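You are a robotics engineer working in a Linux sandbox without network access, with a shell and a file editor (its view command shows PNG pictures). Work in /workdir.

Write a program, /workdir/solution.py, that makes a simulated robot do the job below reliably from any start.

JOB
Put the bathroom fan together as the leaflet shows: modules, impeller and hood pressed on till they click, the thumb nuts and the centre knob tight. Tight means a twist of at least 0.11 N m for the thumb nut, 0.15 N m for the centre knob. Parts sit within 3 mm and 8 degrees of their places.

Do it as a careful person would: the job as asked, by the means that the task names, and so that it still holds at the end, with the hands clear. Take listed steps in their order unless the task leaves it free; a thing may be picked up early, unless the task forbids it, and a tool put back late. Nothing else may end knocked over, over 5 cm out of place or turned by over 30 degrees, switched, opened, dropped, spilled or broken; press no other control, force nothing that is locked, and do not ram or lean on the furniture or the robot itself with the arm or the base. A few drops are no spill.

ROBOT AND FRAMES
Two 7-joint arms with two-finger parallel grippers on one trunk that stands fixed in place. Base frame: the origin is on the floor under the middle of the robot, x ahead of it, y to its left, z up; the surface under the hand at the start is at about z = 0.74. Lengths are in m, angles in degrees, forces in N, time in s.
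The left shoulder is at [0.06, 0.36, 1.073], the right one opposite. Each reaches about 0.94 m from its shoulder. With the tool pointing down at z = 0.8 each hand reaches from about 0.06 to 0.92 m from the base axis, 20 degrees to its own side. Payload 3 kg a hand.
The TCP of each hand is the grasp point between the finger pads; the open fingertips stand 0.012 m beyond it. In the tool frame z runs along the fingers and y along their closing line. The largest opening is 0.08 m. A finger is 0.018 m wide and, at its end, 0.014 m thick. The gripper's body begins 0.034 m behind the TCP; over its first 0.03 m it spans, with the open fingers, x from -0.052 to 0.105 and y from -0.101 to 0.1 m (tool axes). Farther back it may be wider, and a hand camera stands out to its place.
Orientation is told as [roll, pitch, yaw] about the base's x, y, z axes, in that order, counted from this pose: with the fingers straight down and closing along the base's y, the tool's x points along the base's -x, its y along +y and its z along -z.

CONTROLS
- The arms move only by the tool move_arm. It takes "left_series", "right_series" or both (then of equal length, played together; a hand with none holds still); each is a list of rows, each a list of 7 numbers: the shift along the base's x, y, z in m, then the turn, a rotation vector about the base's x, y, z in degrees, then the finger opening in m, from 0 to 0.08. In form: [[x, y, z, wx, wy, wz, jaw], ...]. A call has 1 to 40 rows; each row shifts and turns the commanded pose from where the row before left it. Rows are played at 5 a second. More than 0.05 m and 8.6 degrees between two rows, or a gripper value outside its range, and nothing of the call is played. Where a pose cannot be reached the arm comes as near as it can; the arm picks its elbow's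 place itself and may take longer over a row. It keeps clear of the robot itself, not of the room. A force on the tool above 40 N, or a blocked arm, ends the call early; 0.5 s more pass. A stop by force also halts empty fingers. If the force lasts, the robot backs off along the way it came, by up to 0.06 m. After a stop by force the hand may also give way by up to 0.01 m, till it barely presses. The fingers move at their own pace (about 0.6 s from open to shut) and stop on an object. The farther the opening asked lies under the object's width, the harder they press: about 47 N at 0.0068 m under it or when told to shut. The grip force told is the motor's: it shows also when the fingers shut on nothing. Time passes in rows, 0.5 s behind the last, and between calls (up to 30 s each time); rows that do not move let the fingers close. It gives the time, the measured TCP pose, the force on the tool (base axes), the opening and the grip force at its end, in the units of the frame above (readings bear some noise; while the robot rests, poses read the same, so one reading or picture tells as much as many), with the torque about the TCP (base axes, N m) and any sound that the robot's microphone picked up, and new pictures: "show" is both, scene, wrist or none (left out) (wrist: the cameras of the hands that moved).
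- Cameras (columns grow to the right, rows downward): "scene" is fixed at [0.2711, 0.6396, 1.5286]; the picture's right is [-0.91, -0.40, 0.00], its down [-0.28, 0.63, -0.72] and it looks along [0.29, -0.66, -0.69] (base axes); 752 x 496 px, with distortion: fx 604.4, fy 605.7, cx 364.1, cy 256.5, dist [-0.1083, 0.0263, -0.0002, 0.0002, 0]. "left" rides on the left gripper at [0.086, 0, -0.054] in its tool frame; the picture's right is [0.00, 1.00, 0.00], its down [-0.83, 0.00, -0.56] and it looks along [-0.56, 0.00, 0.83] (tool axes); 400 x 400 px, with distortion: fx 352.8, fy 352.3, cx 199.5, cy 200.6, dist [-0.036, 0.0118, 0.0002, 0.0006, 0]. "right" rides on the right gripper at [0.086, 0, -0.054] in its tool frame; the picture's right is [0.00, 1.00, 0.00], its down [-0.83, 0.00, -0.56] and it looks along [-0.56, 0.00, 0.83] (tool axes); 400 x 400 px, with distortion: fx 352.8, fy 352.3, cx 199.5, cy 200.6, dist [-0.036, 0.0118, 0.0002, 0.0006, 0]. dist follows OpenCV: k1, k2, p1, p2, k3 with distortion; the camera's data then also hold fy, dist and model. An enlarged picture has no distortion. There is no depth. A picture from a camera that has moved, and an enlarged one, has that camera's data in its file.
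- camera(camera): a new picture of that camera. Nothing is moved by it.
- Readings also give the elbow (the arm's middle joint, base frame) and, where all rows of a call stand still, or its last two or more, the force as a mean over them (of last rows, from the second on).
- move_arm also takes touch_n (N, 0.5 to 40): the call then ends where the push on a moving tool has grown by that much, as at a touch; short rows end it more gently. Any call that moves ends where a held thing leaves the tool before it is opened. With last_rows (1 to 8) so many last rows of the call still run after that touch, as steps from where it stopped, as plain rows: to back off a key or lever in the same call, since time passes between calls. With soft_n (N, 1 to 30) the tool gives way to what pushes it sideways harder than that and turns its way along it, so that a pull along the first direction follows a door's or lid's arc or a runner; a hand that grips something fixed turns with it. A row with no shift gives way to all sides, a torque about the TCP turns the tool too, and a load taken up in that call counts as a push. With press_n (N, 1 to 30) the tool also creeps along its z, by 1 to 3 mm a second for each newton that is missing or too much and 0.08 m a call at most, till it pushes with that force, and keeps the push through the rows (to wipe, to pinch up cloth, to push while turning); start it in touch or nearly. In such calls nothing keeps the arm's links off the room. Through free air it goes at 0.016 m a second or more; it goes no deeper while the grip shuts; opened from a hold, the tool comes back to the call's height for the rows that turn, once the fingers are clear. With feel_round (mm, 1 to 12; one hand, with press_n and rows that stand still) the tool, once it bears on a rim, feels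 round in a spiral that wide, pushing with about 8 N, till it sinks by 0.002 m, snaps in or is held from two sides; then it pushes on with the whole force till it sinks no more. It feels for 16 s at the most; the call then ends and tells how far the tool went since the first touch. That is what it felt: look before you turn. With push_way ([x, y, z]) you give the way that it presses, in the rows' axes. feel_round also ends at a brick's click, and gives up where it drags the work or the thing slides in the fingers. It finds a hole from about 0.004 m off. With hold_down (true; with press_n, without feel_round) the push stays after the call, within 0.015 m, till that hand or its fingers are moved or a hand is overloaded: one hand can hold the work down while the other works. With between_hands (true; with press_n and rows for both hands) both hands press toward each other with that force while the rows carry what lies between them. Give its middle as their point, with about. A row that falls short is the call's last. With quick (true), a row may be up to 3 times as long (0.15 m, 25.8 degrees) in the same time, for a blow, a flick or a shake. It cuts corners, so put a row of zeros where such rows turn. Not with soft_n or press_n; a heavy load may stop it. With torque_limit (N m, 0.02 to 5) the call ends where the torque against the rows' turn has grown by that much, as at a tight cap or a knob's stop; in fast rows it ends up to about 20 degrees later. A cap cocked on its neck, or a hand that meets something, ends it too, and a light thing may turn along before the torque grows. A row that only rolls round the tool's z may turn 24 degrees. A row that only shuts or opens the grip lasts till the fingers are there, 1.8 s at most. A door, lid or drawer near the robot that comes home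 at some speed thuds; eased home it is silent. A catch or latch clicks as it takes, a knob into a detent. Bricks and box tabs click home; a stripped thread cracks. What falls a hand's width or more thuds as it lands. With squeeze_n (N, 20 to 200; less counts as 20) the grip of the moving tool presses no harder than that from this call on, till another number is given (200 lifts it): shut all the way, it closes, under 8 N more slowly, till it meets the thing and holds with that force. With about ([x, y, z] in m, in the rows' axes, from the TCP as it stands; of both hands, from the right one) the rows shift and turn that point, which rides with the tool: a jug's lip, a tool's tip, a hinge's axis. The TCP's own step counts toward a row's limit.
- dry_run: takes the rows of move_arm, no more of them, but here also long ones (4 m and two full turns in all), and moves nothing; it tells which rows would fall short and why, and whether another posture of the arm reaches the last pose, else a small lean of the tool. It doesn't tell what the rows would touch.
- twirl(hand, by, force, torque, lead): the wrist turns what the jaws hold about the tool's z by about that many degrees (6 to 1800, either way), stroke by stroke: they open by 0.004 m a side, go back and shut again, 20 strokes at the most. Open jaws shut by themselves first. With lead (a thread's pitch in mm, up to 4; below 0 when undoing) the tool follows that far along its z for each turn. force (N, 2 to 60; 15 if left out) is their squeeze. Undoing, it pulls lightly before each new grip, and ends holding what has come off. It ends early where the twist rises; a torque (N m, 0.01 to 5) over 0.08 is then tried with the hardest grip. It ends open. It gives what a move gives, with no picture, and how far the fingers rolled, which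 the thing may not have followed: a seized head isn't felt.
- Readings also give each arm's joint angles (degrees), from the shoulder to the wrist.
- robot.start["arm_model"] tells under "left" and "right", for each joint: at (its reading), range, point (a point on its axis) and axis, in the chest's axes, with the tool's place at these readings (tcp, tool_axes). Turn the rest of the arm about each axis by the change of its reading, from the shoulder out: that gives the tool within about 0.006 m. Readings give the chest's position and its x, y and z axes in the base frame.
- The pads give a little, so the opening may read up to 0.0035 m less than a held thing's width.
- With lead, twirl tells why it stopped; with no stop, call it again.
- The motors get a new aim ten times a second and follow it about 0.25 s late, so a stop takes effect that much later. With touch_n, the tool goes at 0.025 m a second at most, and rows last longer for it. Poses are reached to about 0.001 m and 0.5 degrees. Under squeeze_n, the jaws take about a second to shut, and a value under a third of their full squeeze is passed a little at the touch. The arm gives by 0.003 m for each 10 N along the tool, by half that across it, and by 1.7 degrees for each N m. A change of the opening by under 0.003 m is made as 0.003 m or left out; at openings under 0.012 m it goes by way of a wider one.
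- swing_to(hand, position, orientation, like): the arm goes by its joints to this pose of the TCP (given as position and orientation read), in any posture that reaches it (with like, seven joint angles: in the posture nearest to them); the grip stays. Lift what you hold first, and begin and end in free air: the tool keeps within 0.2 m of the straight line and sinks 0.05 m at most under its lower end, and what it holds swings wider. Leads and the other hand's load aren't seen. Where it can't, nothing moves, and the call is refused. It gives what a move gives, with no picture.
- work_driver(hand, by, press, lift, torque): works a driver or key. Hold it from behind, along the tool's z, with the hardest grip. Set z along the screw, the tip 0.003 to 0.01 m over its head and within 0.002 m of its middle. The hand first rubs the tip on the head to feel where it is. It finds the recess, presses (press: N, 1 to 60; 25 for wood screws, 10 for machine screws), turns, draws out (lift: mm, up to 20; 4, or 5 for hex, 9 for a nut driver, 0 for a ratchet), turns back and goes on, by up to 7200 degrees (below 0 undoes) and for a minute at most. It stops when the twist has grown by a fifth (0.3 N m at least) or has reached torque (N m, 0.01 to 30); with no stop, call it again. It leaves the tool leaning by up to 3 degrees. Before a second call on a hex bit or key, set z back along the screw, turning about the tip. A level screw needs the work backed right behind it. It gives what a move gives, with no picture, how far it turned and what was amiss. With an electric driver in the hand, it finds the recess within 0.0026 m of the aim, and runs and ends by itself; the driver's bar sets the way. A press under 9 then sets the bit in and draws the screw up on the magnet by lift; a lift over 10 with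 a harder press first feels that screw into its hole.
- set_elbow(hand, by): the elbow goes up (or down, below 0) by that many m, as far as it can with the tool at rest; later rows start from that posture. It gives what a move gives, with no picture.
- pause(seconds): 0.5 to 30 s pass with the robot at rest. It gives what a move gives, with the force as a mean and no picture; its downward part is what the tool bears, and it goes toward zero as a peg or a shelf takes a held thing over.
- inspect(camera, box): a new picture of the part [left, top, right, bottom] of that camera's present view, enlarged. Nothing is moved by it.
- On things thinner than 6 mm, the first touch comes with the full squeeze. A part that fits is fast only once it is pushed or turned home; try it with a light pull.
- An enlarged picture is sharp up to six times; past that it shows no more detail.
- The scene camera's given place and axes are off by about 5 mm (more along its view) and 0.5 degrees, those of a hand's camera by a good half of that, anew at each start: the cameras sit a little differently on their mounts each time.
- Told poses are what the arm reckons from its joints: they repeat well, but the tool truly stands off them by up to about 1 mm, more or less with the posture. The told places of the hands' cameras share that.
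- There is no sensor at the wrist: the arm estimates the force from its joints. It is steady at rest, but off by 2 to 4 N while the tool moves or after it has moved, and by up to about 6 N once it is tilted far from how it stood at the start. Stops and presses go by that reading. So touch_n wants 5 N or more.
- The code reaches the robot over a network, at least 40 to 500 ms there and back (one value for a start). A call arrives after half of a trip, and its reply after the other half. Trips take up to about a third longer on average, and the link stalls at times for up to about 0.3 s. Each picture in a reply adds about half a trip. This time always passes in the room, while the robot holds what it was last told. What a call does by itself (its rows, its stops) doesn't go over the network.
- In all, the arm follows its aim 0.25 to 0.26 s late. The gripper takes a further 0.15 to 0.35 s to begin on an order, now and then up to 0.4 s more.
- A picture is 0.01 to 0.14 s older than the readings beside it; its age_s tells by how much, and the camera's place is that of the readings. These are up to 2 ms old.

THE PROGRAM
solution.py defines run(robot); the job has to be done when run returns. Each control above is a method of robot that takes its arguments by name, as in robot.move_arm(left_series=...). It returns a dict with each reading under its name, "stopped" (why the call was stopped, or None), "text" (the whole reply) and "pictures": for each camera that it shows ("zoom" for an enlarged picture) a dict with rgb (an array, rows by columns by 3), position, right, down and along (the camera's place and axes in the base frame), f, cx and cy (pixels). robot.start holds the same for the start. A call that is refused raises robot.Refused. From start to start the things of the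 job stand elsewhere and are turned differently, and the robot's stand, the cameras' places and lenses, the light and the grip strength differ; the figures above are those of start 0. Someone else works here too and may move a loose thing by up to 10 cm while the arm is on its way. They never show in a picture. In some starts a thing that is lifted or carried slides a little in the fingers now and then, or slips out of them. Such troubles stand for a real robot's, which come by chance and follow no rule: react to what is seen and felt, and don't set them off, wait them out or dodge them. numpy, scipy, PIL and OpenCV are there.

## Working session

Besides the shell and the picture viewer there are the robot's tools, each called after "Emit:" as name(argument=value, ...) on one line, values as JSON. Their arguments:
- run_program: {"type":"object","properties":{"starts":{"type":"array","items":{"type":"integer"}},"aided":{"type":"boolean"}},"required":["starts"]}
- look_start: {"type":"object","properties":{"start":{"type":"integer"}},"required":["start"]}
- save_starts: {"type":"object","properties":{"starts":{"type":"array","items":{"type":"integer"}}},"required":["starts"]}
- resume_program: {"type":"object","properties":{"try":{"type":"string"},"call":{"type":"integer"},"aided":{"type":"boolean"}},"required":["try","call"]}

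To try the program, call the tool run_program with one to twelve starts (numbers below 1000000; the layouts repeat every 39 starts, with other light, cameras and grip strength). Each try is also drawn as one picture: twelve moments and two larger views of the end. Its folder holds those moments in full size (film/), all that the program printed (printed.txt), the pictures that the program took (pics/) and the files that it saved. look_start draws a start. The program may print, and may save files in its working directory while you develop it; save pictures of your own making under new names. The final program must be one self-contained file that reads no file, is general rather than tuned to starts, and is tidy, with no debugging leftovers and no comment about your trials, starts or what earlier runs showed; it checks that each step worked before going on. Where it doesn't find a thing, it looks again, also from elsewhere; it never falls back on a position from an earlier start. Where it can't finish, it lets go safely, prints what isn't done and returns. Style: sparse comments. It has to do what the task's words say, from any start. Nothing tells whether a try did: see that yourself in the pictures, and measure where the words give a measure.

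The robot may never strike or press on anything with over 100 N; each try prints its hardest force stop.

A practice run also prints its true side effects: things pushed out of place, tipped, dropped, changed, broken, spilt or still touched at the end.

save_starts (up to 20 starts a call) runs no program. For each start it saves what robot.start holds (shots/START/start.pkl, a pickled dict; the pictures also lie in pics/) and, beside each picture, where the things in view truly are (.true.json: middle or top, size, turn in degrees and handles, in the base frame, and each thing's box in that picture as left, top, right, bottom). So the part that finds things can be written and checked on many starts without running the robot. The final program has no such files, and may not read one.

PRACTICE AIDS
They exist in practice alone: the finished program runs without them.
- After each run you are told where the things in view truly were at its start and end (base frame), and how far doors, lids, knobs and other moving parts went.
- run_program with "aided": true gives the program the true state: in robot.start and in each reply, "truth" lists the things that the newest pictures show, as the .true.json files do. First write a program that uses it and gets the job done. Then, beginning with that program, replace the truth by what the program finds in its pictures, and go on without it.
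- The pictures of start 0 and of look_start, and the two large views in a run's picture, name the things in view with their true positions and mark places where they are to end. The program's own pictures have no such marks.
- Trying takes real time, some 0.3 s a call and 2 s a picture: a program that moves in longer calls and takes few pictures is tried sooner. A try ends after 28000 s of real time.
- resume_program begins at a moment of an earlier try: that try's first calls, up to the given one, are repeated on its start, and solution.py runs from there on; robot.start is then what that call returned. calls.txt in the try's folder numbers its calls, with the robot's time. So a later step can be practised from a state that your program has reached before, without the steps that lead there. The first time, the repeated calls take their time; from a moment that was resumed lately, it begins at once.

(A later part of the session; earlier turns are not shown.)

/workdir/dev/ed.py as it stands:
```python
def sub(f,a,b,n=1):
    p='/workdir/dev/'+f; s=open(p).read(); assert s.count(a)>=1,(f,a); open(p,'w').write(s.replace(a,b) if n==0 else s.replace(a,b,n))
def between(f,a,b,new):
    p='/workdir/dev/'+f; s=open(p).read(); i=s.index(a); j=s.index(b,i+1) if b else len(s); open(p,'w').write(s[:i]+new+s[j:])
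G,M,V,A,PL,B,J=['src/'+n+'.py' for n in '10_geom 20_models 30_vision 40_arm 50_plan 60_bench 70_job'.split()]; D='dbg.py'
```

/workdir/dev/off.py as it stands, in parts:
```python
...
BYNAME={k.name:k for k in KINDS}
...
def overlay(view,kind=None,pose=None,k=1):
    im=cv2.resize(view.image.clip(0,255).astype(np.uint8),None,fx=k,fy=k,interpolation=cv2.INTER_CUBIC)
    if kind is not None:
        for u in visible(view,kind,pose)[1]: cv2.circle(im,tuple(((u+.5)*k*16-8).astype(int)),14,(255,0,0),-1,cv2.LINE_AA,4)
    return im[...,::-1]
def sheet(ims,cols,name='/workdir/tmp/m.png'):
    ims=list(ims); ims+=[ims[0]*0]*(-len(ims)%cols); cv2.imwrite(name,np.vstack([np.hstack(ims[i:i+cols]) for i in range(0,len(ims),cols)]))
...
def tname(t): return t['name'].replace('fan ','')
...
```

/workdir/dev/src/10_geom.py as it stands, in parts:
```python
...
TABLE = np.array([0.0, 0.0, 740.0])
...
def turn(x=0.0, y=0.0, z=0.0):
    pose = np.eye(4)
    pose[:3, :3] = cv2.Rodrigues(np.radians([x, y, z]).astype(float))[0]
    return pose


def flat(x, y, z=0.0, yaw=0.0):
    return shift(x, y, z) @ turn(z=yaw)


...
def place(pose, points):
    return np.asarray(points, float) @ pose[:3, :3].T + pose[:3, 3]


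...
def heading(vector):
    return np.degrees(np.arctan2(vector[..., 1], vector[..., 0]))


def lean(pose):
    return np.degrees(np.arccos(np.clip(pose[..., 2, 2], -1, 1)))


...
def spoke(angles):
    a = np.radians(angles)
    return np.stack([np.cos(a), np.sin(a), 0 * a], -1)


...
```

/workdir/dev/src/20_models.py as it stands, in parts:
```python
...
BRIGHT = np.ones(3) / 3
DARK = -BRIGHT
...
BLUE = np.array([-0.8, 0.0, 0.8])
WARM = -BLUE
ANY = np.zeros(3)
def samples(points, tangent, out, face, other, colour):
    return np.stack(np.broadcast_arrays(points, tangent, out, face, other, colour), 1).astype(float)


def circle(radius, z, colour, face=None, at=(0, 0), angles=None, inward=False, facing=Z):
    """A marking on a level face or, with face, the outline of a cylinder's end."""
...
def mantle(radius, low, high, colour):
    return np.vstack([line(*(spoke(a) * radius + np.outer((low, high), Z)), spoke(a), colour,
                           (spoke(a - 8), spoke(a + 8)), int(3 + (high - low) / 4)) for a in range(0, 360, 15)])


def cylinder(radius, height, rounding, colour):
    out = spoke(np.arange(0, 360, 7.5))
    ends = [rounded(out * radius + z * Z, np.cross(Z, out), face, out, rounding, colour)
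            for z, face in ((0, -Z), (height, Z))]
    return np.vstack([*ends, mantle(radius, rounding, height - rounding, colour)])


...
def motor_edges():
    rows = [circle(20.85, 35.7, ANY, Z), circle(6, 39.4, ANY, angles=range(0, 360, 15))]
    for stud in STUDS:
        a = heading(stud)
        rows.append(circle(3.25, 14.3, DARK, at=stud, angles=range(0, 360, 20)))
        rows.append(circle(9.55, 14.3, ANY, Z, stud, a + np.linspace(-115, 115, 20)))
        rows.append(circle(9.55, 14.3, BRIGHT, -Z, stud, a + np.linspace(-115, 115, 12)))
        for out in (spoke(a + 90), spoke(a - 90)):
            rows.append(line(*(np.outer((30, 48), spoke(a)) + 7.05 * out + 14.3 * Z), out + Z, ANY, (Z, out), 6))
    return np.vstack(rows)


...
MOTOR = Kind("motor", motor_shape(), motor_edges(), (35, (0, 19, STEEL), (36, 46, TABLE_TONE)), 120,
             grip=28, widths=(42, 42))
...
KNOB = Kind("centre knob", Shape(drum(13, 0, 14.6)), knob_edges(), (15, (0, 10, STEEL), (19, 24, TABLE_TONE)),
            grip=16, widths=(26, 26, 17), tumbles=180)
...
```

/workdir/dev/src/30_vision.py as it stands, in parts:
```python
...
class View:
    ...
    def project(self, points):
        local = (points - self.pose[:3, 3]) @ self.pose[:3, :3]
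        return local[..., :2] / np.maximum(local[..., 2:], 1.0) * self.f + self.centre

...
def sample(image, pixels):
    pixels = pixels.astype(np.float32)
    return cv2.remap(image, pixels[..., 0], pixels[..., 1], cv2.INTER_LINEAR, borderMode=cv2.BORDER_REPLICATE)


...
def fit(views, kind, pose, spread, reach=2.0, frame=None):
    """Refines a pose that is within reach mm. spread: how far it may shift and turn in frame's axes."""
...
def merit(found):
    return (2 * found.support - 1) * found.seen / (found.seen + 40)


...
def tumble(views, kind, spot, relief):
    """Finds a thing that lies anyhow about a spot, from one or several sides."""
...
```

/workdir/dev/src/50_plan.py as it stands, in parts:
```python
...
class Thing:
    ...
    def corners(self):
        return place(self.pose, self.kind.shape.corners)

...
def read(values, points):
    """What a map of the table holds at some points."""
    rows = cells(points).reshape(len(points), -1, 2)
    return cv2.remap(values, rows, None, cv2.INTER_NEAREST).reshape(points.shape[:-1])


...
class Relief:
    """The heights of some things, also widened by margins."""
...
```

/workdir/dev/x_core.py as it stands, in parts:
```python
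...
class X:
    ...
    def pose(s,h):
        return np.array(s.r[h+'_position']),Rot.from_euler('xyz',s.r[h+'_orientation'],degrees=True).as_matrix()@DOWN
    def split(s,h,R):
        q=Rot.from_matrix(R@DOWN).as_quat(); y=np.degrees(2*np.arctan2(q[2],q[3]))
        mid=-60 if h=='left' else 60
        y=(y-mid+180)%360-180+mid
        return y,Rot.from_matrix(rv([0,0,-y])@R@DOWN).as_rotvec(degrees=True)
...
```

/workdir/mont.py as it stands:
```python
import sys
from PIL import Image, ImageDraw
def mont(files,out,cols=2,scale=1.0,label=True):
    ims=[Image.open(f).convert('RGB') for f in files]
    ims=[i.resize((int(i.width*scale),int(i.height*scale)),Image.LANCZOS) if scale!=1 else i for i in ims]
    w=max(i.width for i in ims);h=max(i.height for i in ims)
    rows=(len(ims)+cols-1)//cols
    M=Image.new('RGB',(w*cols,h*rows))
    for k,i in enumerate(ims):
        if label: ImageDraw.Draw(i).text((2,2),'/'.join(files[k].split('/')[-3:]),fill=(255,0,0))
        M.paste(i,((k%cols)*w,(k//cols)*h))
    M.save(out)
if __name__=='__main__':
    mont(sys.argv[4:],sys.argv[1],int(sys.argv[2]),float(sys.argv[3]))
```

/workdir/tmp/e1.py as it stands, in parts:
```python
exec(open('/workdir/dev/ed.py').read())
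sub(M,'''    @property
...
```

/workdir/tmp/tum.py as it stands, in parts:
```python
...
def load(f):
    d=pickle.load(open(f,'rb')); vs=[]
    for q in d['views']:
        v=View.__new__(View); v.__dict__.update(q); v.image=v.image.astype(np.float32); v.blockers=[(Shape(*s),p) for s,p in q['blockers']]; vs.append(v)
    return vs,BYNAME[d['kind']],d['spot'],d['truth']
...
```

```bash
cd /workdir; f(){ grep -E "TEST DROP|leads [0-9]|MISS|UNSEEN|tumble 3|GAVE|take_hold [a-zF]|ferry|put_down|!!" runs/051_start$1/log.txt | awk -v a=$2 -v b=$3 '{n=substr($2,2)+0; if(n>=a&&n<=b){$1="";print}}' | cut -c1-140; }; echo 123; f 123 795 1010; echo 126; f 126 690 900; echo 131; f 131 0 300 | tail -12; echo 120; f 120 620 900 | grep -v take_hold
```

```text
123
 #797 TEST DROP front disc 10 d 52 [643.8 17.8 140.6] y102 l0 seat [645.6 28. 100. ]
 #798 !! insert the right hand was stopped: the held thing left the tool
 #798 !! install the right hand was stopped: the held thing left the tool
 #802 leads 11 TRUE [(array([ 635., -136., 8.]), 0)]
 #819 tumble 3 front disc [ 635.5 -135.4 7.5] 0.98/288 [ 635.3 -135.7 -0. ] y-121 l0 err[ 0.4 0.3 -0. ] tilt0 2s
 #821 take_hold front disc r[ 635.4 -135.7 18. ] y80 t0 cost 0
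 #837 take_hold centre knob r[497.3 -46.4 17.9] y10 t15 cost 11
 #842 TEST DROP centre knob 11 d 0 [645.8 27.3 146.6] y58 l0 seat [645.6 28.1 116.5]
 #843 !! insert the right hand was stopped: the held thing left the tool
 #843 !! install the right hand was stopped: the held thing left the tool
 #847 leads 13 TRUE [(array([709., 15., 108.]), 175)]
 #866 tumble 3 centre knob [706.6 11.7 112.2] 0.68/297 [709.8 14.9 116.6] y118 l175 err[0.2 0.1 1.4] tilt175 3s
 #866 ferry centre knob [709.8 14.9 116.6] y-103 l175
 #866 take_hold centre knob l[708.5 15.2 117.4] y-13 t0 cost 517
 #871 put_down l[719.9 200.3 16.9] y-73 t0
 #879 leads 11 TRUE [(array([721., 201., 9.]), 180)]
 #896 tumble 3 centre knob [720.3 202. 12.4] 0.69/219 [721. 200.2 2.9] y-177 l3 err[ 0.1 -0.5 1.2] tilt180 3s
 #896 ferry centre knob [721. 200.2 2.9] y157 l3
 #896 take_hold centre knob l[721. 200.4 18.9] y-70 t0 cost 1
 #900 put_down l[719.8 199.4 15.8] y-77 t3
 #909 leads 11 TRUE [(array([721., 200., 9.]), 180)]
 #926 tumble 3 centre knob [723.2 196.3 16.9] 0.69/214 [720.6 199.7 3.1] y-1 l2 err[-0.3 -0.1 1.4] tilt180 3s
 #926 ferry centre knob [720.6 199.7 3.1] y160 l2
 #926 take_hold centre knob l[720.6 199.8 19.1] y-70 t0 cost 1
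 #930 put_down l[719.9 199.6 15.6] y-80 t2
 #939 leads 11 TRUE [(array([721., 200., 9.]), 180)]
 #956 tumble 3 centre knob [723.8 196.7 17.2] 0.68/213 [721. 199.6 3. ] y-118 l2 err[ 0.2 -0.1 1.2] tilt180 3s
 #956 ferry centre knob [721. 199.6 3. ] y153 l2
 #956 take_hold centre knob l[721.1 199.8 19. ] y-70 t0 cost 1
 #960 put_down l[719.8 199.6 15.7] y-73 t2
 #969 leads 10 TRUE [(array([720., 201., 9.]), 180)]
 #985 tumble 3 centre knob [718.9 204. 14.4] 0.68/219 [720.3 200.8 2.7] y2 l3 err[0.5 0.1 1. ] tilt180 3s
 #985 ferry centre knob [720.3 200.8 2.7] y154 l3
 #985 take_hold centre knob l[720.4 201. 18.7] y-70 t0 cost 1
 #989 put_down l[719.7 199.9 16.5] y-74 t3
 #998 leads 11 TRUE [(array([720., 201., 9.]), 180)]
126
 #691 TEST DROP front disc 15 d 0 [652.5 111.4 145.8] y10 l0 seat [651.9 111.5 100. ]
 #692 !! insert the left hand was stopped: the held thing left the tool
 #692 !! install the left hand was stopped: the held thing left the tool
 #696 leads 5 TRUE [(array([646., 105., 131.]), 34)]
 #707 tumble 3 front disc [716.9 113.9 74. ] 0.19/69 [695.6 95.7 68.1] y151 l50 err[ 52.7 -4.1 -57.8] tilt34 2s
 #709 leads 12 TRUE [(array([646., 105., 131.]), 34)]
 #727 tumble 3 front disc [648.3 102.4 127.3] 0.89/288 [649.1 109.4 124.5] y-41 l34 err[-0.1 1.3 0.1] tilt34 2s
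 #727 ferry front disc [649.1 109.4 124.5] y-45 l34
 #727 take_hold front disc l[646.7 107. 143.8] y-135 t20 cost 26
 #731 put_down l[594.1 345.9 18.1] y-45 t14
 #740 take_hold front disc l[600.5 340. 18. ] y-50 t0 cost 0
 #745 TEST DROP front disc 14 d 0 [651.8 111.2 145.5] y26 l0 seat [652. 111.6 100. ]
 #746 !! insert the left hand was stopped: the held thing left the tool
 #746 !! install the left hand was stopped: the held thing left the tool
 #750 leads 7 TRUE [(array([615., 281., 8.]), 0)]
 #763 tumble 3 front disc [615.7 282.2 7. ] 0.85/288 [615.3 282. -0.3] y59 l0 err[ 0.3 1. -0.3] tilt0 2s
 #765 take_hold front disc l[615.3 282. 18. ] y-60 t0 cost 0
 #780 take_hold centre knob r[ 625.9 -400. 16. ] y40 t0 cost 9
 #786 TEST DROP centre knob 19 d 39 [651.4 112. 146.3] y40 l0 seat [651.7 112.3 116.5]
 #787 !! insert the right hand was stopped: the held thing left the tool
 #787 !! install the right hand was stopped: the held thing left the tool
 #791 leads 12 TRUE [(array([648., 62., 112.]), 0)]
 #810 tumble 3 centre knob [763.8 54.7 7.3] 0.34/64 [756.4 69.7 15.2] y-80 l72 err[101.6 6.5 -94.5] tilt0 3s
 #816 tumble 3 centre knob [648. 62.9 110.9] 0.49/291 [648.7 63. 117.6] y-56 l179 err[ 0.8 1. -1.7] tilt0 3s
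 #822 tumble 3 centre knob [730.3 34.9 22. ] 0.29/135 [732.3 28.9 15.7] y-175 l76 err[ 83.6 -26.1 -94.6] tilt0 3s
 #824 leads 16 TRUE [(array([648., 62., 112.]), 0)]
 #846 tumble 3 centre knob [660.6 38.8 91.2] 0.22/212 [659.7 35.2 108.3] y153 l98 err[ 15. -20.3 -4.8] tilt0 3s
 #852 tumble 3 centre knob [666.6 69.5 108. ] 0.48/291 [648.7 63.1 116.6] y62 l172 err[ 1.5 0.5 -2.7] tilt0 3s
 #858 tumble 3 centre knob [650.5 59.2 121.5] 0.54/291 [648.5 62.9 118.1] y-119 l179 err[ 0.6 0.9 -1.2] tilt0 3s
 #858 MISS centre knob [(array([648., 62., 112.]), 0)]
 #864 tumble 3 centre knob [652. 58. 115.] 0.56/289 [648.5 63. 117.9] y-69 l179 err[ 0.7 0.9 -1.4] tilt0 3s
 #864 UNSEEN
 #864 !! seek unseen centre knob
 #864 !! recover unseen centre knob
 #866 MISS centre knob [(array([648., 62., 112.]), 0)]
 #872 tumble 3 centre knob [652. 58. 115.] 0.52/303 [648.5 63. 117.6] y-122 l179 err[ 0.5 1.2 -1.7] tilt0 3s
 #872 UNSEEN
 #872 !! install unseen centre knob
 #872 GAVE UP
131
 #175 leads 14 TRUE [(array([699., 39., 37.]), 0)]
 #191 leads 14 TRUE [(array([699., 39., 37.]), 0)]
 #205 MISS motor [(array([699., 39., 37.]), 0)]
 #211 tumble 3 motor [703. 35. 40.] 0.27/334 [688.5 35.5 -0.5] y-85 l22 err[ 4.4 7.9 -11. ] tilt0 3s
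 #211 UNSEEN
 #211 !! seek unseen motor
 #211 !! recover unseen motor
 #213 MISS motor [(array([699., 39., 37.]), 0)]
 #219 tumble 3 motor [703. 35. 40.] 0.26/487 [675.9 15.4 5.6] y-23 l7 err[-11.9 -25.3 -2.8] tilt0 4s
 #219 UNSEEN
 #219 !! install unseen motor
 #219 GAVE UP
120
 #621 tumble 3 hood [641.2 85.5 72.6] 0.98/597 [641.5 80.3 12.4] y-179 l5 err[0.3 0.9 0.2] tilt5 6s
 #621 ferry hood [641.5 80.3 12.4] y-179 l5
 #625 put_down l[640.8 369.4 95.7] y-46 t0
 #661 TEST DROP filter mat 17 d 53 [641.6 74.4 146.2] y32 l0 seat [640.8 74.4 82. ]
 #662 !! insert the right hand was stopped: the held thing left the tool
 #662 !! install the right hand was stopped: the held thing left the tool
 #666 leads 10 TRUE [(array([667., -3., 90.]), 0)]
 #682 tumble 3 filter mat [667.1 -1.3 88.7] 0.97/379 [666.7 -1.7 82.8] y-167 l0 err[-0.3 1.3 0.3] tilt0 2s
 #682 ferry filter mat [666.7 -1.7 82.8] y118 l0
 #687 put_down l[670.2 299.7 18.6] y-53 t0
 #701 TEST DROP filter mat 11 d 45 [640.9 74.1 145.7] y107 l0 seat [640.9 74.6 82. ]
 #702 !! insert the left hand was stopped: the held thing left the tool
 #702 !! install the left hand was stopped: the held thing left the tool
 #706 leads 10 TRUE [(array([650., 150., 90.]), 0)]
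 #722 tumble 3 filter mat [649.9 152. 91.4] 0.96/351 [650.3 151.4 82.6] y112 l0 err[0.2 1.4 0.1] tilt0 2s
 #722 ferry filter mat [650.3 151.4 82.6] y-30 l0
 #726 put_down l[649.9 300.1 18.7] y-55 t10
 #760 TEST DROP front disc 12 d 23 [638.6 75.2 145.7] y2 l0 seat [639.4 75. 100. ]
 #761 !! insert the right hand was stopped: the held thing left the tool
 #761 !! install the right hand was stopped: the held thing left the tool
 #765 leads 5 TRUE [(array([ 637., -106., 8.]), 0)]
 #776 tumble 3 front disc [ 636.2 -104.5 7.6] 0.99/288 [ 636.8 -104.5 -0.2] y-118 l0 err[-0.2 1.5 -0.2] tilt0 2s
 #783 TEST DROP front disc 13 d 0 [640.2 74.8 146.1] y107 l0 seat [639.6 74.8 100. ]
 #784 !! insert the right hand was stopped: the held thing left the tool
 #784 !! install the right hand was stopped: the held thing left the tool
 #788 leads 6 TRUE [(array([640., 75., 108.]), 0)]
 #800 tumble 3 front disc [639.2 75.3 116.5] 0.71/258 [639.6 75.9 100. ] y-89 l0 err[-0.3 0.9 -0. ] tilt0 2s
 #800 ferry front disc [639.6 75.9 100. ] y61 l0
 #805 put_down l[639.6 310.6 17.6] y-56 t0
 #836 TEST DROP centre knob 16 d 13 [640.4 75.7 145.9] y32 l0 seat [640.9 75.9 116.5]
 #837 !! insert the right hand was stopped: the held thing left the tool
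 #837 !! install the right hand was stopped: the held thing left the tool
 #841 leads 8 TRUE [(array([ -29., 1075., -727.]), 90)]
 #855 tumble 3 centre knob [747.3 6.7 7.3] 0.31/81 [728.7 -1.7 9.2] y126 l137 err[ 761.5 -1073.4 730.9] tilt90 3s
 #857 leads 15 TRUE [(array([ -29., 1075., -727.]), 90)]
 #878 tumble 3 centre knob [424.8 -18.9 16.5] 0.18/217 [424.6 3.2 20. ] y13 l124 err[ 455.1 -1077.7 743. ] tilt90 3s
 #884 tumble 3 centre knob [434.7 -52.3 5.1] 0.17/218 [434.5 -58.8 8.3] y-95 l120 err[ 457.2 -1132.7 731.7] tilt90 2s
 #890 tumble 3 centre knob [423.6 79.1 13.1] 0.21/121 [424.3 83. 10.5] y3 l104 err[ 453.3 -999.1 735.8] tilt90 3s
 #890 MISS centre knob [(array([ -29., 1075., -727.]), 90)]
 #891 UNSEEN
 #891 !! seek unseen centre knob
 #891 !! recover unseen centre knob
 #893 MISS centre knob [(array([ -29., 1075., -727.]), 90)]
 #893 UNSEEN
 #893 !! install unseen centre knob
 #893 GAVE UP
```

```bash
cd /workdir; python3 mont.py tmp/m.png 1 0.8 runs/051_start117/x_0420_tumble3_impeller.jpg runs/051_start123/x_0414_tumble3_impeller.jpg runs/051_start126/x_0394_tumble3_impeller.jpg runs/051_start129/x_0542_tumble3_impeller.jpg; ls -la tmp/m.png
```

```text
-rw-r--r-- 1 agent agent 1523084 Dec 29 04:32 tmp/m.png
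```

View /workdir/tmp/m.png

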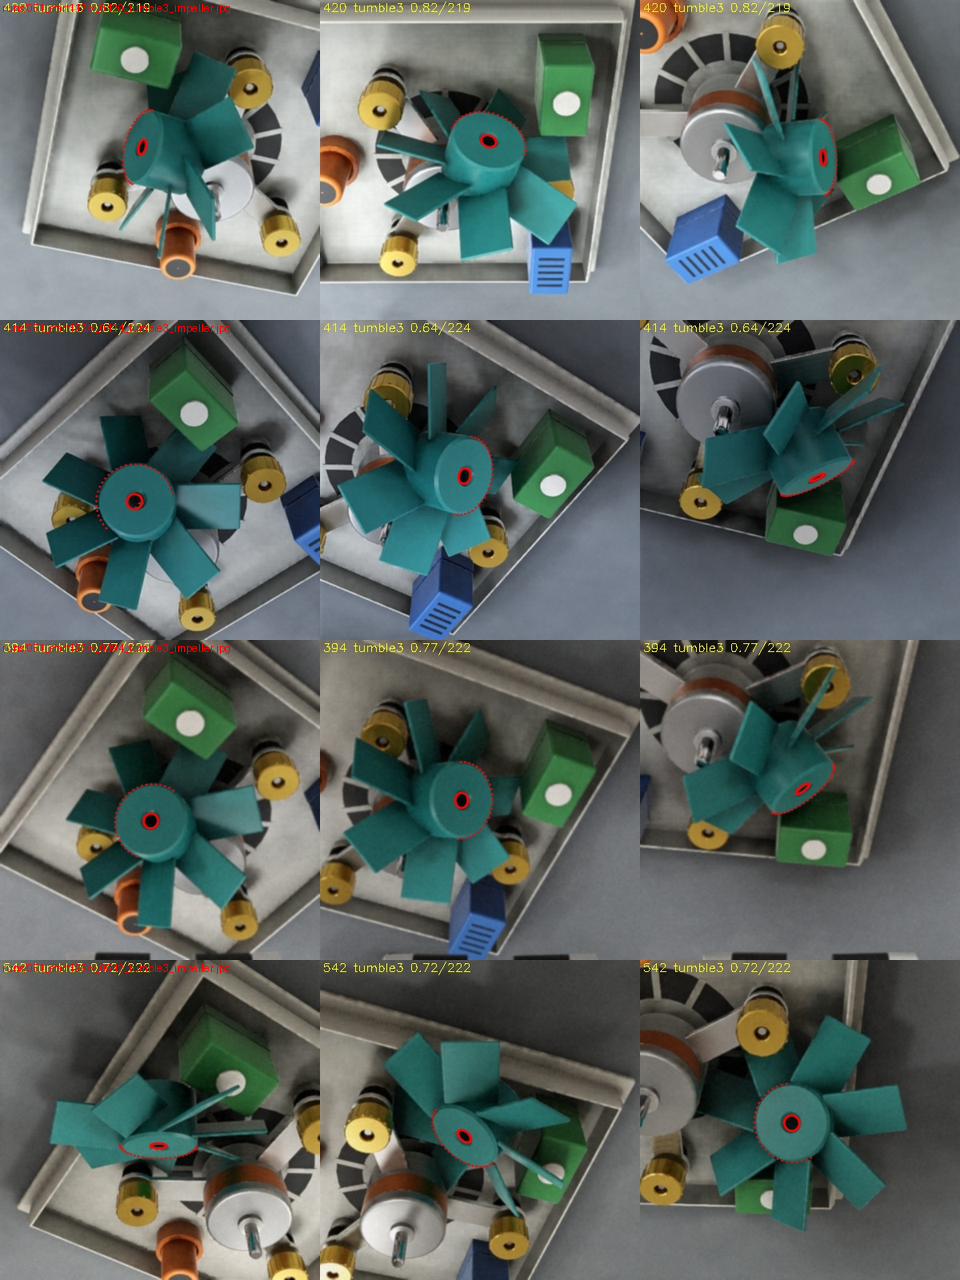

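```bash
cd /workdir; python3 mont.py tmp/m.png 1 0.7 runs/051_start123/x_0896_tumble3_knob.jpg runs/051_start126/x_0864_tumble3_knob.jpg runs/051_start131/x_0211_tumble3_motor.jpg runs/051_start123/x_0866_tumble3_knob.jpg; grep -A3 "leads 1[45] TRUE" runs/051_start117/log.txt | head -5; grep -E "tumble 1 motor" runs/051_start120/log.txt | head -16 | cut -c1-130;  grep -E "tumble 1 motor" runs/051_start131/log.txt | head -3 | cut -c1-130
```

```text
 223.8 #164     leads 14 TRUE [(array([ 626., -115.,   54.]), 0)]
 223.8 #165     tumble 1 motor [ 612.  -116.5   45.8] 0.28/134 [ 582.5 -131.    11.4] y-114 l18 err[-30.4  -3.4 -15.3] tilt0 1s
 223.8 #166     tumble 1 motor [492.  160.   28.8] 0.51/45 [461.9 160.4   1.8] y-134 l3 err[-152.2  279.6  -23.5] tilt0 1s
 223.8 #167     tumble 1 motor [768.  -60.   28.8] 0.24/88 [785.8 -69.4  20.5] y-175 l25 err[183.9  55.3  -7.5] tilt0 1s
 203.2 #138     tumble 1 motor [644.1  66.6  45.8] 0.27/157 [663.9  63.5  28.9] y68 l20 err[ 10.4 -54.2  22. ] tilt4 1s
 203.2 #139     tumble 1 motor [538.   64.   28.8] 0.18/164 [560.3  79.9   2. ] y131 l13 err[-95.5 -30.5  -4. ] tilt4 1s
 203.2 #140     tumble 1 motor [460.  160.   28.8] 0.18/49 [459.7 192.9  -0. ] y10 l11 err[-201.2   75.    -5.8] tilt4 1s
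 203.2 #141     tumble 1 motor [638.   94.   32.7] 0.35/167 [665.1 106.7   0.5] y58 l3 err[ 2.4 -6.7 -4.8] tilt4 1s
 203.2 #142     tumble 1 motor [584.   36.   32.7] 0.26/130 [606.1  36.9  14. ] y60 l19 err[-51.9 -84.1   7.2] tilt4 1s
 203.2 #143     tumble 1 motor [570.  134.   32.7] 0.32/174 [585.3 111.3  17.1] y149 l11 err[-71.2  -0.1  11.3] tilt4 1s
 203.2 #144     tumble 1 motor [662.   18.   32.7] 0.27/111 [672.2  37.6   0.6] y104 l20 err[ 15.2 -83.6  -6.4] tilt4 1s
 203.2 #145     tumble 1 motor [702.  140.   32.7] 0.36/162 [671.1 124.6   2.6] y65 l2 err[ 8.8 11.4 -2.6] tilt4 1s
 203.2 #146     tumble 1 motor [624.   92.   32.7] 0.30/158 [616.1  89.6   2.1] y-6 l5 err[-46.5 -20.4  -3.2] tilt4 1s
 203.2 #147     tumble 1 motor [706.   70.   48.8] 0.36/160 [694.1  77.2   6.2] y-144 l9 err[ 34.7 -31.2   0.5] tilt4 1s
 203.2 #148     tumble 1 motor [634.    8.   32.7] 0.32/130 [619.6  18.2  -1.1] y-117 l24 err[-47.1 -83.6  -8.9] tilt4 1s
 203.2 #149     tumble 1 motor [684.  152.   32.7] 0.25/159 [667.2 130.5  11. ] y174 l11 err[10.8 18.9  5.2] tilt4 1s
 203.2 #150     tumble 1 motor [554.   44.   32.7] 0.26/167 [578.   50.   13.9] y145 l21 err[-78.3 -71.3   6.6] tilt4 1s
 203.2 #151     tumble 1 motor [602.  174.   28.8] 0.24/172 [610.9 137.2  18.7] y-68 l10 err[-53.5  29.1  13. ] tilt4 1s
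 203.2 #152     tumble 1 motor [ 580.  -240.    31.7] 0.22/136 [ 557.2 -241.2    0.7] y-67 l8 err[-105.7 -349.9   -4.8] tilt4 1s
 223.3 #155     tumble 1 motor [644.1  66.6  45.8] 0.22/168 [640.7  80.8  11.8] y29 l2 err[-21.8 -32.4   6.5] tilt4 1s
 224.8 #176     tumble 1 motor [685.5  38.   45.8] 0.30/169 [701.6  20.8  29.2] y-57 l17 err[  8.1 -16.5  19.7] tilt0 1s
 224.8 #177     tumble 1 motor [530.   -2.   28.8] 0.26/133 [537.4  36.5   1.7] y58 l20 err[-142.7  -10.3   -8.2] tilt0 1s
 224.8 #178     tumble 1 motor [560.   98.   28.8] 0.29/170 [549.4  63.1  14.3] y-65 l15 err[-141.9   28.2    5.1] tilt0 1s
```

View /workdir/tmp/m.png

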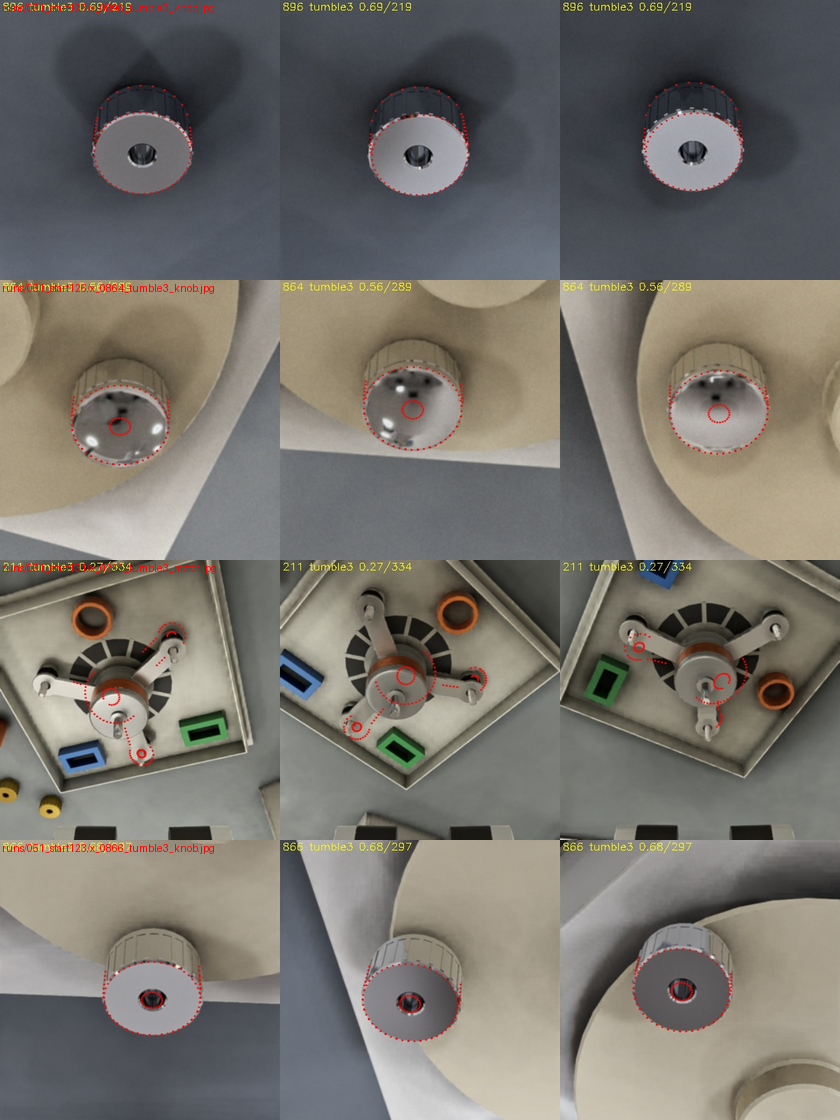

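```bash
cd /workdir; cat dev/off.py; ls runs/0{42,46,47,51}*/tumble_*.pkl | wc -l; cat > tmp/cases.py <<'E'
exec(open('/workdir/tmp/tum.py').read())
import sys,time
def truth_of(d,k):
    known=[place(p,np.vstack(s)).mean(0) for s,p in d['views'][0]['blockers'] if np.vstack(s).shape==k.shape.corners.shape and np.allclose(np.vstack(s),k.shape.corners)]
    for t in d['truth']:
        q=np.array(t['centre'])*1000-TABLE
        if k is MOTOR: q=q-14*spoke(t['yaw']+90)
        if tname(t)==k.name and all(norm(q-o)>8 for o in known): return q,t['tilt']
    return None,None
if __name__=='__main__' and len(sys.argv)==1:
    out=[]
    for f in sorted(glob.glob('/workdir/runs/0[45]*/tumble_*.pkl')):
        d=pickle.load(open(f,'rb')); k=BYNAME[d['kind']]; q,tilt=truth_of(d,k)
        if q is None: continue
        v=d['views'][0]; a=d['spot']-v['pose'][:3,3]; a/=norm(a)
        off=norm(np.cross(a,q-d['spot'])) if len(d['views'])==1 else norm(q-d['spot'])
        out.append((f,k.name,len(d['views']),off,q,tilt))
    pickle.dump(out,open('/workdir/tmp/cases.pkl','wb'))
    import collections
    c=collections.Counter((n,m,o<min(30,6+.7*BYNAME[n].shape.radius)) for f,n,m,o,q,t in out)
    for k in sorted(c): print(k,c[k])
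E
python3 tmp/cases.py
```

```text
import sys,glob,json,pickle,os,time
import numpy as np, cv2
np.set_printoptions(suppress=True,precision=2,linewidth=200)
for f in sorted(glob.glob('/workdir/dev/src/*.py')): exec(compile(open(f).read(),f,'exec'))
BYNAME={k.name:k for k in KINDS}
def loadpic(png):
    p=json.load(open(png[:-4]+'.json')); p['rgb']=cv2.imread(png)[...,::-1].copy(); return p
def fmt(p): return f"{np.round(p[:3,3],2)} yaw {heading(p[:3,0]):.2f} lean {lean(p):.2f}"
def overlay(view,kind=None,pose=None,k=1):
    im=cv2.resize(view.image.clip(0,255).astype(np.uint8),None,fx=k,fy=k,interpolation=cv2.INTER_CUBIC)
    if kind is not None:
        for u in visible(view,kind,pose)[1]: cv2.circle(im,tuple(((u+.5)*k*16-8).astype(int)),14,(255,0,0),-1,cv2.LINE_AA,4)
    return im[...,::-1]
def sheet(ims,cols,name='/workdir/tmp/m.png'):
    ims=list(ims); ims+=[ims[0]*0]*(-len(ims)%cols); cv2.imwrite(name,np.vstack([np.hstack(ims[i:i+cols]) for i in range(0,len(ims),cols)]))
def fingers0(gap): return Shape(*[(c+Y*gap/2)*(1,s,1) for s in(1,-1) for c in (block((-11,11),(-1.5,16.5),(-7,14)),block((-12.5,12.5),(5,28),(-35,-5)))])
def mkview(d,pose=None,gap=80):
    v=View.__new__(View); v.__dict__.update(d); v.rgb=cv2.imdecode(d['rgb'],1); v.image=cv2.GaussianBlur(v.rgb.astype(np.float32),(0,0),0.8); v.blockers=[(fingers0(gap),pose)] if pose is not None else []; return v
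def survey(s):
    out=pickle.load(open(glob.glob(f'/workdir/runs/*_start{s}/survey.pkl')[-1],'rb'))
    for r in out: r['wide']=mkview(r['wide'],r['pose']); r['zooms']=[(t,mkview(z,r['pose'])) for t,z in r['zooms']]
    return out
TRUTH=pickle.load(open('/workdir/truth.pkl','rb'))
def tname(t): return t['name'].replace('fan ','')
def tpose(t):
    c=np.array(t['centre'])*1000; P=flat(c[0],c[1],0,t['yaw'])
    if 'motor' in t['name']: P=P@shift(y=-14)
    if 'module' in t['name']: P=P@shift(z=11)@turn(x=90)@shift(z=-18)
    return P
3645
('centre knob', 1, np.False_) 582
('centre knob', 1, np.True_) 95
('centre knob', 3, np.False_) 16
('centre knob', 3, np.True_) 66
('filter mat', 1, np.False_) 58
('filter mat', 1, np.True_) 16
('filter mat', 3, np.True_) 8
('front disc', 1, np.False_) 74
('front disc', 1, np.True_) 11
('front disc', 3, np.False_) 1
('front disc', 3, np.True_) 9
('hood', 1, np.False_) 268
('hood', 1, np.True_) 57
('hood', 3, np.True_) 27
('impeller', 1, np.False_) 74
('impeller', 1, np.True_) 20
('impeller', 3, np.False_) 7
('impeller', 3, np.True_) 9
('motor', 1, np.False_) 148
('motor', 1, np.True_) 25
('motor', 3, np.False_) 1
('motor', 3, np.True_) 9
('rubber bush', 1, np.False_) 1723
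('rubber bush', 1, np.True_) 46
('rubber bush', 3, np.False_) 142
('rubber bush', 3, np.True_) 13
('thumb nut', 1, np.False_) 99
('thumb nut', 1, np.True_) 11
('thumb nut', 3, np.False_) 2
('thumb nut', 3, np.True_) 6
('timer module', 1, np.False_) 16
('timer module', 1, np.True_) 4
('timer module', 3, np.True_) 2ls: cannot access 'runs/042*/tumble_*.pkl': No such file or directory
```

```bash
cd /workdir; cat > tmp/ev.py <<'E'
__name__='x'; exec(open('/workdir/tmp/cases.py').read())
CASES=pickle.load(open('/workdir/tmp/cases.pkl','rb'))
def cases(name,m,near,most=99):
    k=BYNAME[name]; c=[x for x in CASES if x[1]==name and x[2]==m and (x[3]<min(30,6+.7*k.shape.radius))==near]
    seen={}; out=[]
    for x in c:
        key=(x[0].split('/')[3],tuple((x[4]/6).round()),x[5]); seen[key]=seen.get(key,0)+1
        if seen[key]<=(3 if near else 9): out.append(x)
    return out[::max(1,len(out)//most)]
_R={}
def prep(f):
    if f not in _R:
        vs,k,s,_=load(f); T=known(vs[0])
        for v in vs[1:]: known(v)
        _R[f]=vs,s,Relief(T)
    return _R[f]
def ev(name,m,near=True,most=99,show=True,fn=None):
    k=BYNAME[name]; ok=0; L=[]; t0=time.time(); C=cases(name,m,near,most)
    for f,_,_,off,q,tilt in C:
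        vs,s,rel=prep(f); r=(fn or tumble)(vs,k,s,rel); mid=place(r.pose,k.shape.middle*Z); e=mid-q
        if m==1: a=(q-vs[0].pose[:3,3]); e=np.cross(a/norm(a),e)
        dl=abs(lean(r.pose)-tilt); dl=min(dl,abs(180-lean(r.pose)-tilt)) if k.tumbles==90 else dl
        good=norm(e)<(4 if m==3 else 8) and (m==1 or dl<15)
        acc=merit(r)>(0.24 if m==3 else 0); ok+=(good and acc) if near else (acc and not good)
        L.append(f"{f.split('start')[1].replace('/tumble_','#')[:-4]}{'+' if good else '-'}{r.support:.2f}"+(f"(l{lean(r.pose):.0f}/{tilt})" if m==3 and not good else ''))
        if not near: _R.pop(f)
    print(name,m,'near ok' if near else 'false',ok,'/',len(C),f"{(time.time()-t0)/max(1,len(C)):.1f}s",' '.join(L) if show else '')
E
cat > tmp/a.py <<'E'
exec(open('/workdir/tmp/ev.py').read())
ev('motor',1); ev('motor',3); ev('centre knob',3); ev('centre knob',1)
vs,s,rel=prep('/workdir/runs/051_start131/tumble_211.pkl')
P=fit(vs,MOTOR,flat(685.5,38.5,9,-88),(3,3,3,2,2,3),4); print(P.support,fmt(P.pose))
sheet([overlay(v,MOTOR,P.pose,2)[150:650,150:650] for v in vs[:2]],2)
E
python3 tmp/a.py
```

```text
motor 1 near ok 7 / 20 1.3s 101#512-0.27 101#534+0.86 139#214+0.95 117#165-0.28 117#173-0.31 117#187-0.34 120#141+0.38 120#160+0.43 123#181+0.79 123#184+0.45 123#188-0.33 126#141+0.77 126#145+0.33 126#149-0.34 129#288+0.77 129#292+0.75 129#296+0.76 131#176-0.31 131#181-0.32 131#184-0.35
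motor 3 near ok 7 / 9 4.7s 101#540+0.88 139#232+0.97 117#208+0.78 120#175+0.88 123#201+0.85 126#162+0.77 129#309+0.75 131#211-0.29(l22/0) 131#219-0.26(l19/0)
centre knob 3 near ok 2 / 11 3.2s 130#673+0.79 123#1015-0.68(l3/180) 123#1045-0.69(l3/180) 123#1075-0.71(l3/180) 123#1105-0.70(l2/180) 123#1477-0.69(l3/180) 123#1535-0.68(l3/180) 123#866+0.68 126#816-0.50(l179/0) 126#858-0.54(l179/0) 126#864-0.51(l178/0)
centre knob 1 near ok 3 / 13 0.9s 130#648+0.59 123#1000-0.70 123#1002-0.61 123#1030-0.66 123#1090-0.71 123#1092-0.62 123#1463-0.61 123#849+0.45 123#850-0.40 123#851+0.43 126#800+0.68 126#802+0.55 126#826-0.48
0.7787234042553192 [685.79  38.89   8.26] yaw -88.05 lean 0.12
```

View /workdir/tmp/m.png

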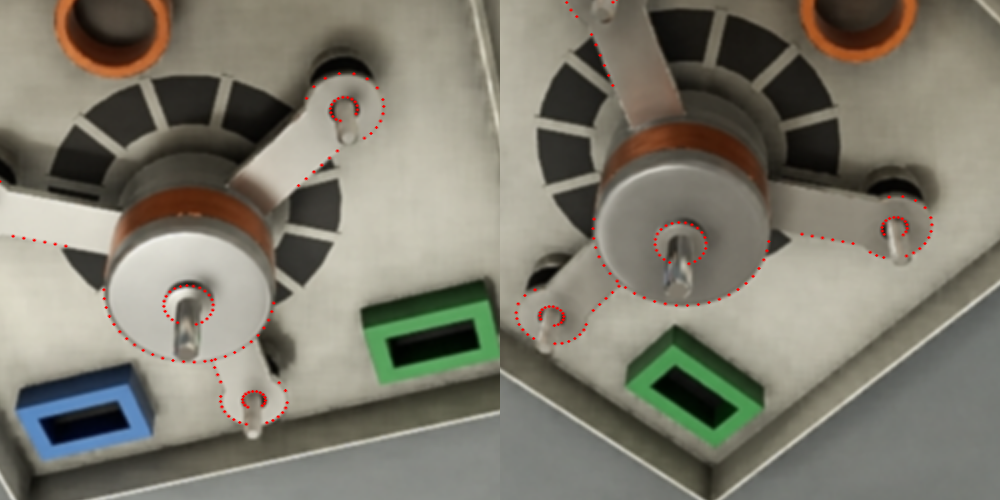

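```bash
cd /workdir; cat > tmp/a.py <<'E'
exec(open('/workdir/tmp/ev.py').read())
for f,_,_,off,q,tilt in cases('motor',3,True):
    vs,s,rel=prep(f); r=tumble(vs,MOTOR,s,rel)
    if r.support<.7: continue
    for v in vs[:2]:
        e=place(inv(r.pose),v.pose[:3,3]); a=heading(e); zs=np.arange(8,37,.25)
        pts=np.array([[place(r.pose,spoke(a+d)*21+z*Z) for z in zs] for d in (-40,-20,0,20,40)])
        c=sample(v.image,v.project(pts)).mean(0)@WARM; g=np.gradient(c); print(zs[g.argmax()],zs[g.argmin()],c.max().round(),end=' | ')
    print()
f='/workdir/runs/051_start123/tumble_896.pkl'; vs,s,rel=prep(f); P=flat(720.9,200.7,17)@turn(x=180)
r=fit(vs,KNOB,P,(3,3,3,5,5,0),3); print(r.support,r.seen,fmt(r.pose)); ims=[overlay(v,KNOB,r.pose,3)[400:900,350:850] for v in vs[:2]]
f='/workdir/runs/051_start126/tumble_864.pkl'; vs,s,rel=prep(f); P=flat(648.5,63,103)
r=fit(vs,KNOB,P,(3,3,1,5,5,0),3); print(r.support,r.seen,fmt(r.pose)); ims+=[overlay(v,KNOB,r.pose,3)[300:800,350:850] for v in vs[:2]]
sheet(ims,2)
E
python3 tmp/a.py
```

```text
18.25 30.75 40.0 | 19.0 31.25 42.0 | 
19.0 32.25 28.0 | 19.0 31.0 44.0 | 
18.5 30.5 56.0 | 18.75 30.75 64.0 | 
18.5 30.75 52.0 | 18.25 30.25 58.0 | 
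18.75 31.0 46.0 | 18.5 30.75 49.0 | 
18.5 31.0 48.0 | 19.0 30.75 52.0 | 
18.75 31.0 51.0 | 18.5 30.75 54.0 | 
0.48109965635738833 291 [720.96 200.87  17.58] yaw 0.02 lean 177.56
0.5844748858447488 219 [648.28  62.99 103.27] yaw 0.00 lean 0.42
```

View /workdir/tmp/m.png

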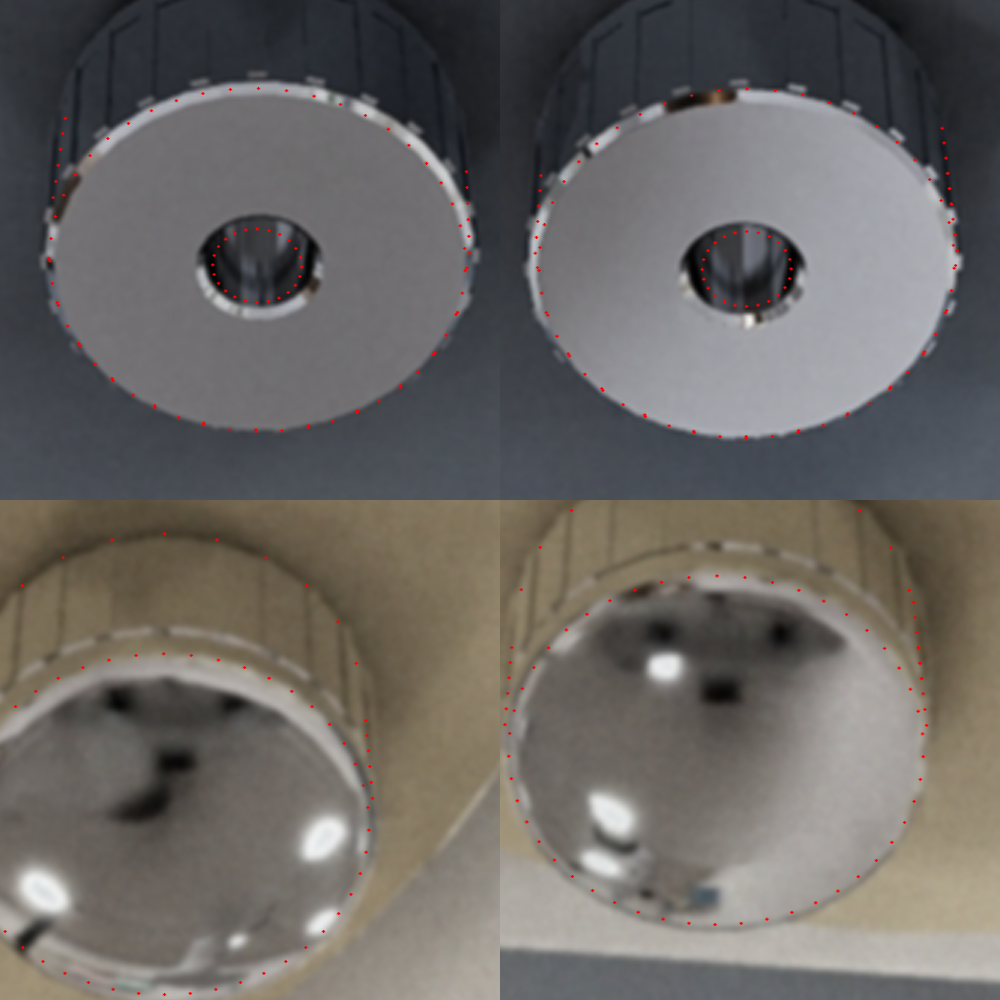

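```bash
cd /workdir; cat > tmp/e2.py <<'E'
exec(open('/workdir/dev/ed.py').read())
sub(M,'''    rows = [circle(20.85, 35.7, ANY, Z), circle(6, 39.4, ANY, angles=range(0, 360, 15))]
''','''    out = spoke(np.arange(0, 360, 7.5))
    rows = [circle(20.85, 35.7, ANY, Z), circle(6, 39.4, ANY, angles=range(0, 360, 15)),
            *(samples(out * 21 + z * Z, np.cross(Z, out), way, out, out, WARM) for z, way in ((18.6, -Z), (30.8, Z)))]
''')
E
python3 tmp/e2.py; cat > tmp/a.py <<'E'
exec(open('/workdir/tmp/ev.py').read())
ev('motor',1); ev('motor',3); ev('motor',1,False,30,False)
E
cat > tmp/b.py <<'E'
exec(open('/workdir/tmp/ev.py').read())
A15=range(0,360,15)
for top,hole,hc,under in ((BRIGHT,3.3,ANY,ANY),(ANY,3.3,ANY,ANY),(ANY,3.1,DARK,ANY),(BRIGHT+BLUE,3.1,DARK,ANY)):
    KNOB.edges=np.vstack([circle(12.5, 14.6, top), circle(12.7, 0.3, ANY, -Z, angles=A15),circle(12.7, 14.3, ANY, Z, angles=A15)[:0],
                      circle(12.6, 0, under, facing=-Z), circle(hole, 0, hc, facing=-Z), mantle(12.9, 0.5, 12.5, ANY)])
    print(top,hole,hc); ev('centre knob',3); ev('centre knob',3,False,20,False)
E
python3 tmp/a.py > tmp/a.out & python3 tmp/b.py; wait; cat tmp/a.out
```

```text
[0.33 0.33 0.33] 3.3 [0. 0. 0.]
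centre knob 3 near ok 8 / 11 3.0s 130#673+0.79 123#1015+0.71 123#1045+0.70 123#1075+0.74 123#1105+0.71 123#1477+0.69 123#1535+0.69 123#866+0.70 126#816-0.47(l178/0) 126#858-0.42(l179/0) 126#864-0.43(l178/0)
centre knob 3 false 0 / 16 3.0s 
[0. 0. 0.] 3.3 [0. 0. 0.]
centre knob 3 near ok 9 / 11 3.0s 130#673+0.80 123#1015+0.71 123#1045+0.70 123#1075+0.74 123#1105+0.71 123#1477+0.69 123#1535+0.69 123#866-0.74(l5/175) 126#816+0.66 126#858+0.64 126#864+0.58
centre knob 3 false 0 / 16 3.1s 
[0. 0. 0.] 3.1 [-0.33 -0.33 -0.33]
centre knob 3 near ok 4 / 11 3.1s 130#673+0.80 123#1015-0.70(l3/180) 123#1045-0.69(l3/180) 123#1075-0.69(l2/180) 123#1105-0.72(l2/180) 123#1477-0.69(l2/180) 123#1535-0.69(l3/180) 123#866-0.73(l5/175) 126#816+0.66 126#858+0.64 126#864+0.65
centre knob 3 false 0 / 16 3.0s 
[-0.47  0.33  1.13] 3.1 [-0.33 -0.33 -0.33]
centre knob 3 near ok 2 / 11 3.1s 130#673+0.77 123#1015-0.67(l3/180) 123#1045-0.68(l3/180) 123#1075-0.71(l3/180) 123#1105-0.69(l2/180) 123#1477-0.67(l3/180) 123#1535-0.67(l3/180) 123#866+0.65 126#816+0.50 126#858-0.41(l117/0) 126#864-0.38(l117/0)
centre knob 3 false 0 / 16 2.8s 
motor 1 near ok 14 / 20 1.6s 101#512-0.22 101#534+0.86 139#214+0.96 117#165+0.78 117#173+0.32 117#187+0.75 120#141+0.56 120#160+0.88 123#181+0.83 123#184+0.41 123#188+0.82 126#141+0.82 126#145+0.40 126#149+0.82 129#288+0.81 129#292+0.75 129#296+0.80 131#176+0.44 131#181+0.79 131#184+0.41
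motor 3 near ok 9 / 9 5.9s 101#540+0.89 139#232+0.97 117#208+0.81 120#175+0.90 123#201+0.87 126#162+0.79 129#309+0.79 131#211+0.85 131#219+0.84
motor 1 false 0 / 36 1.6s 
```

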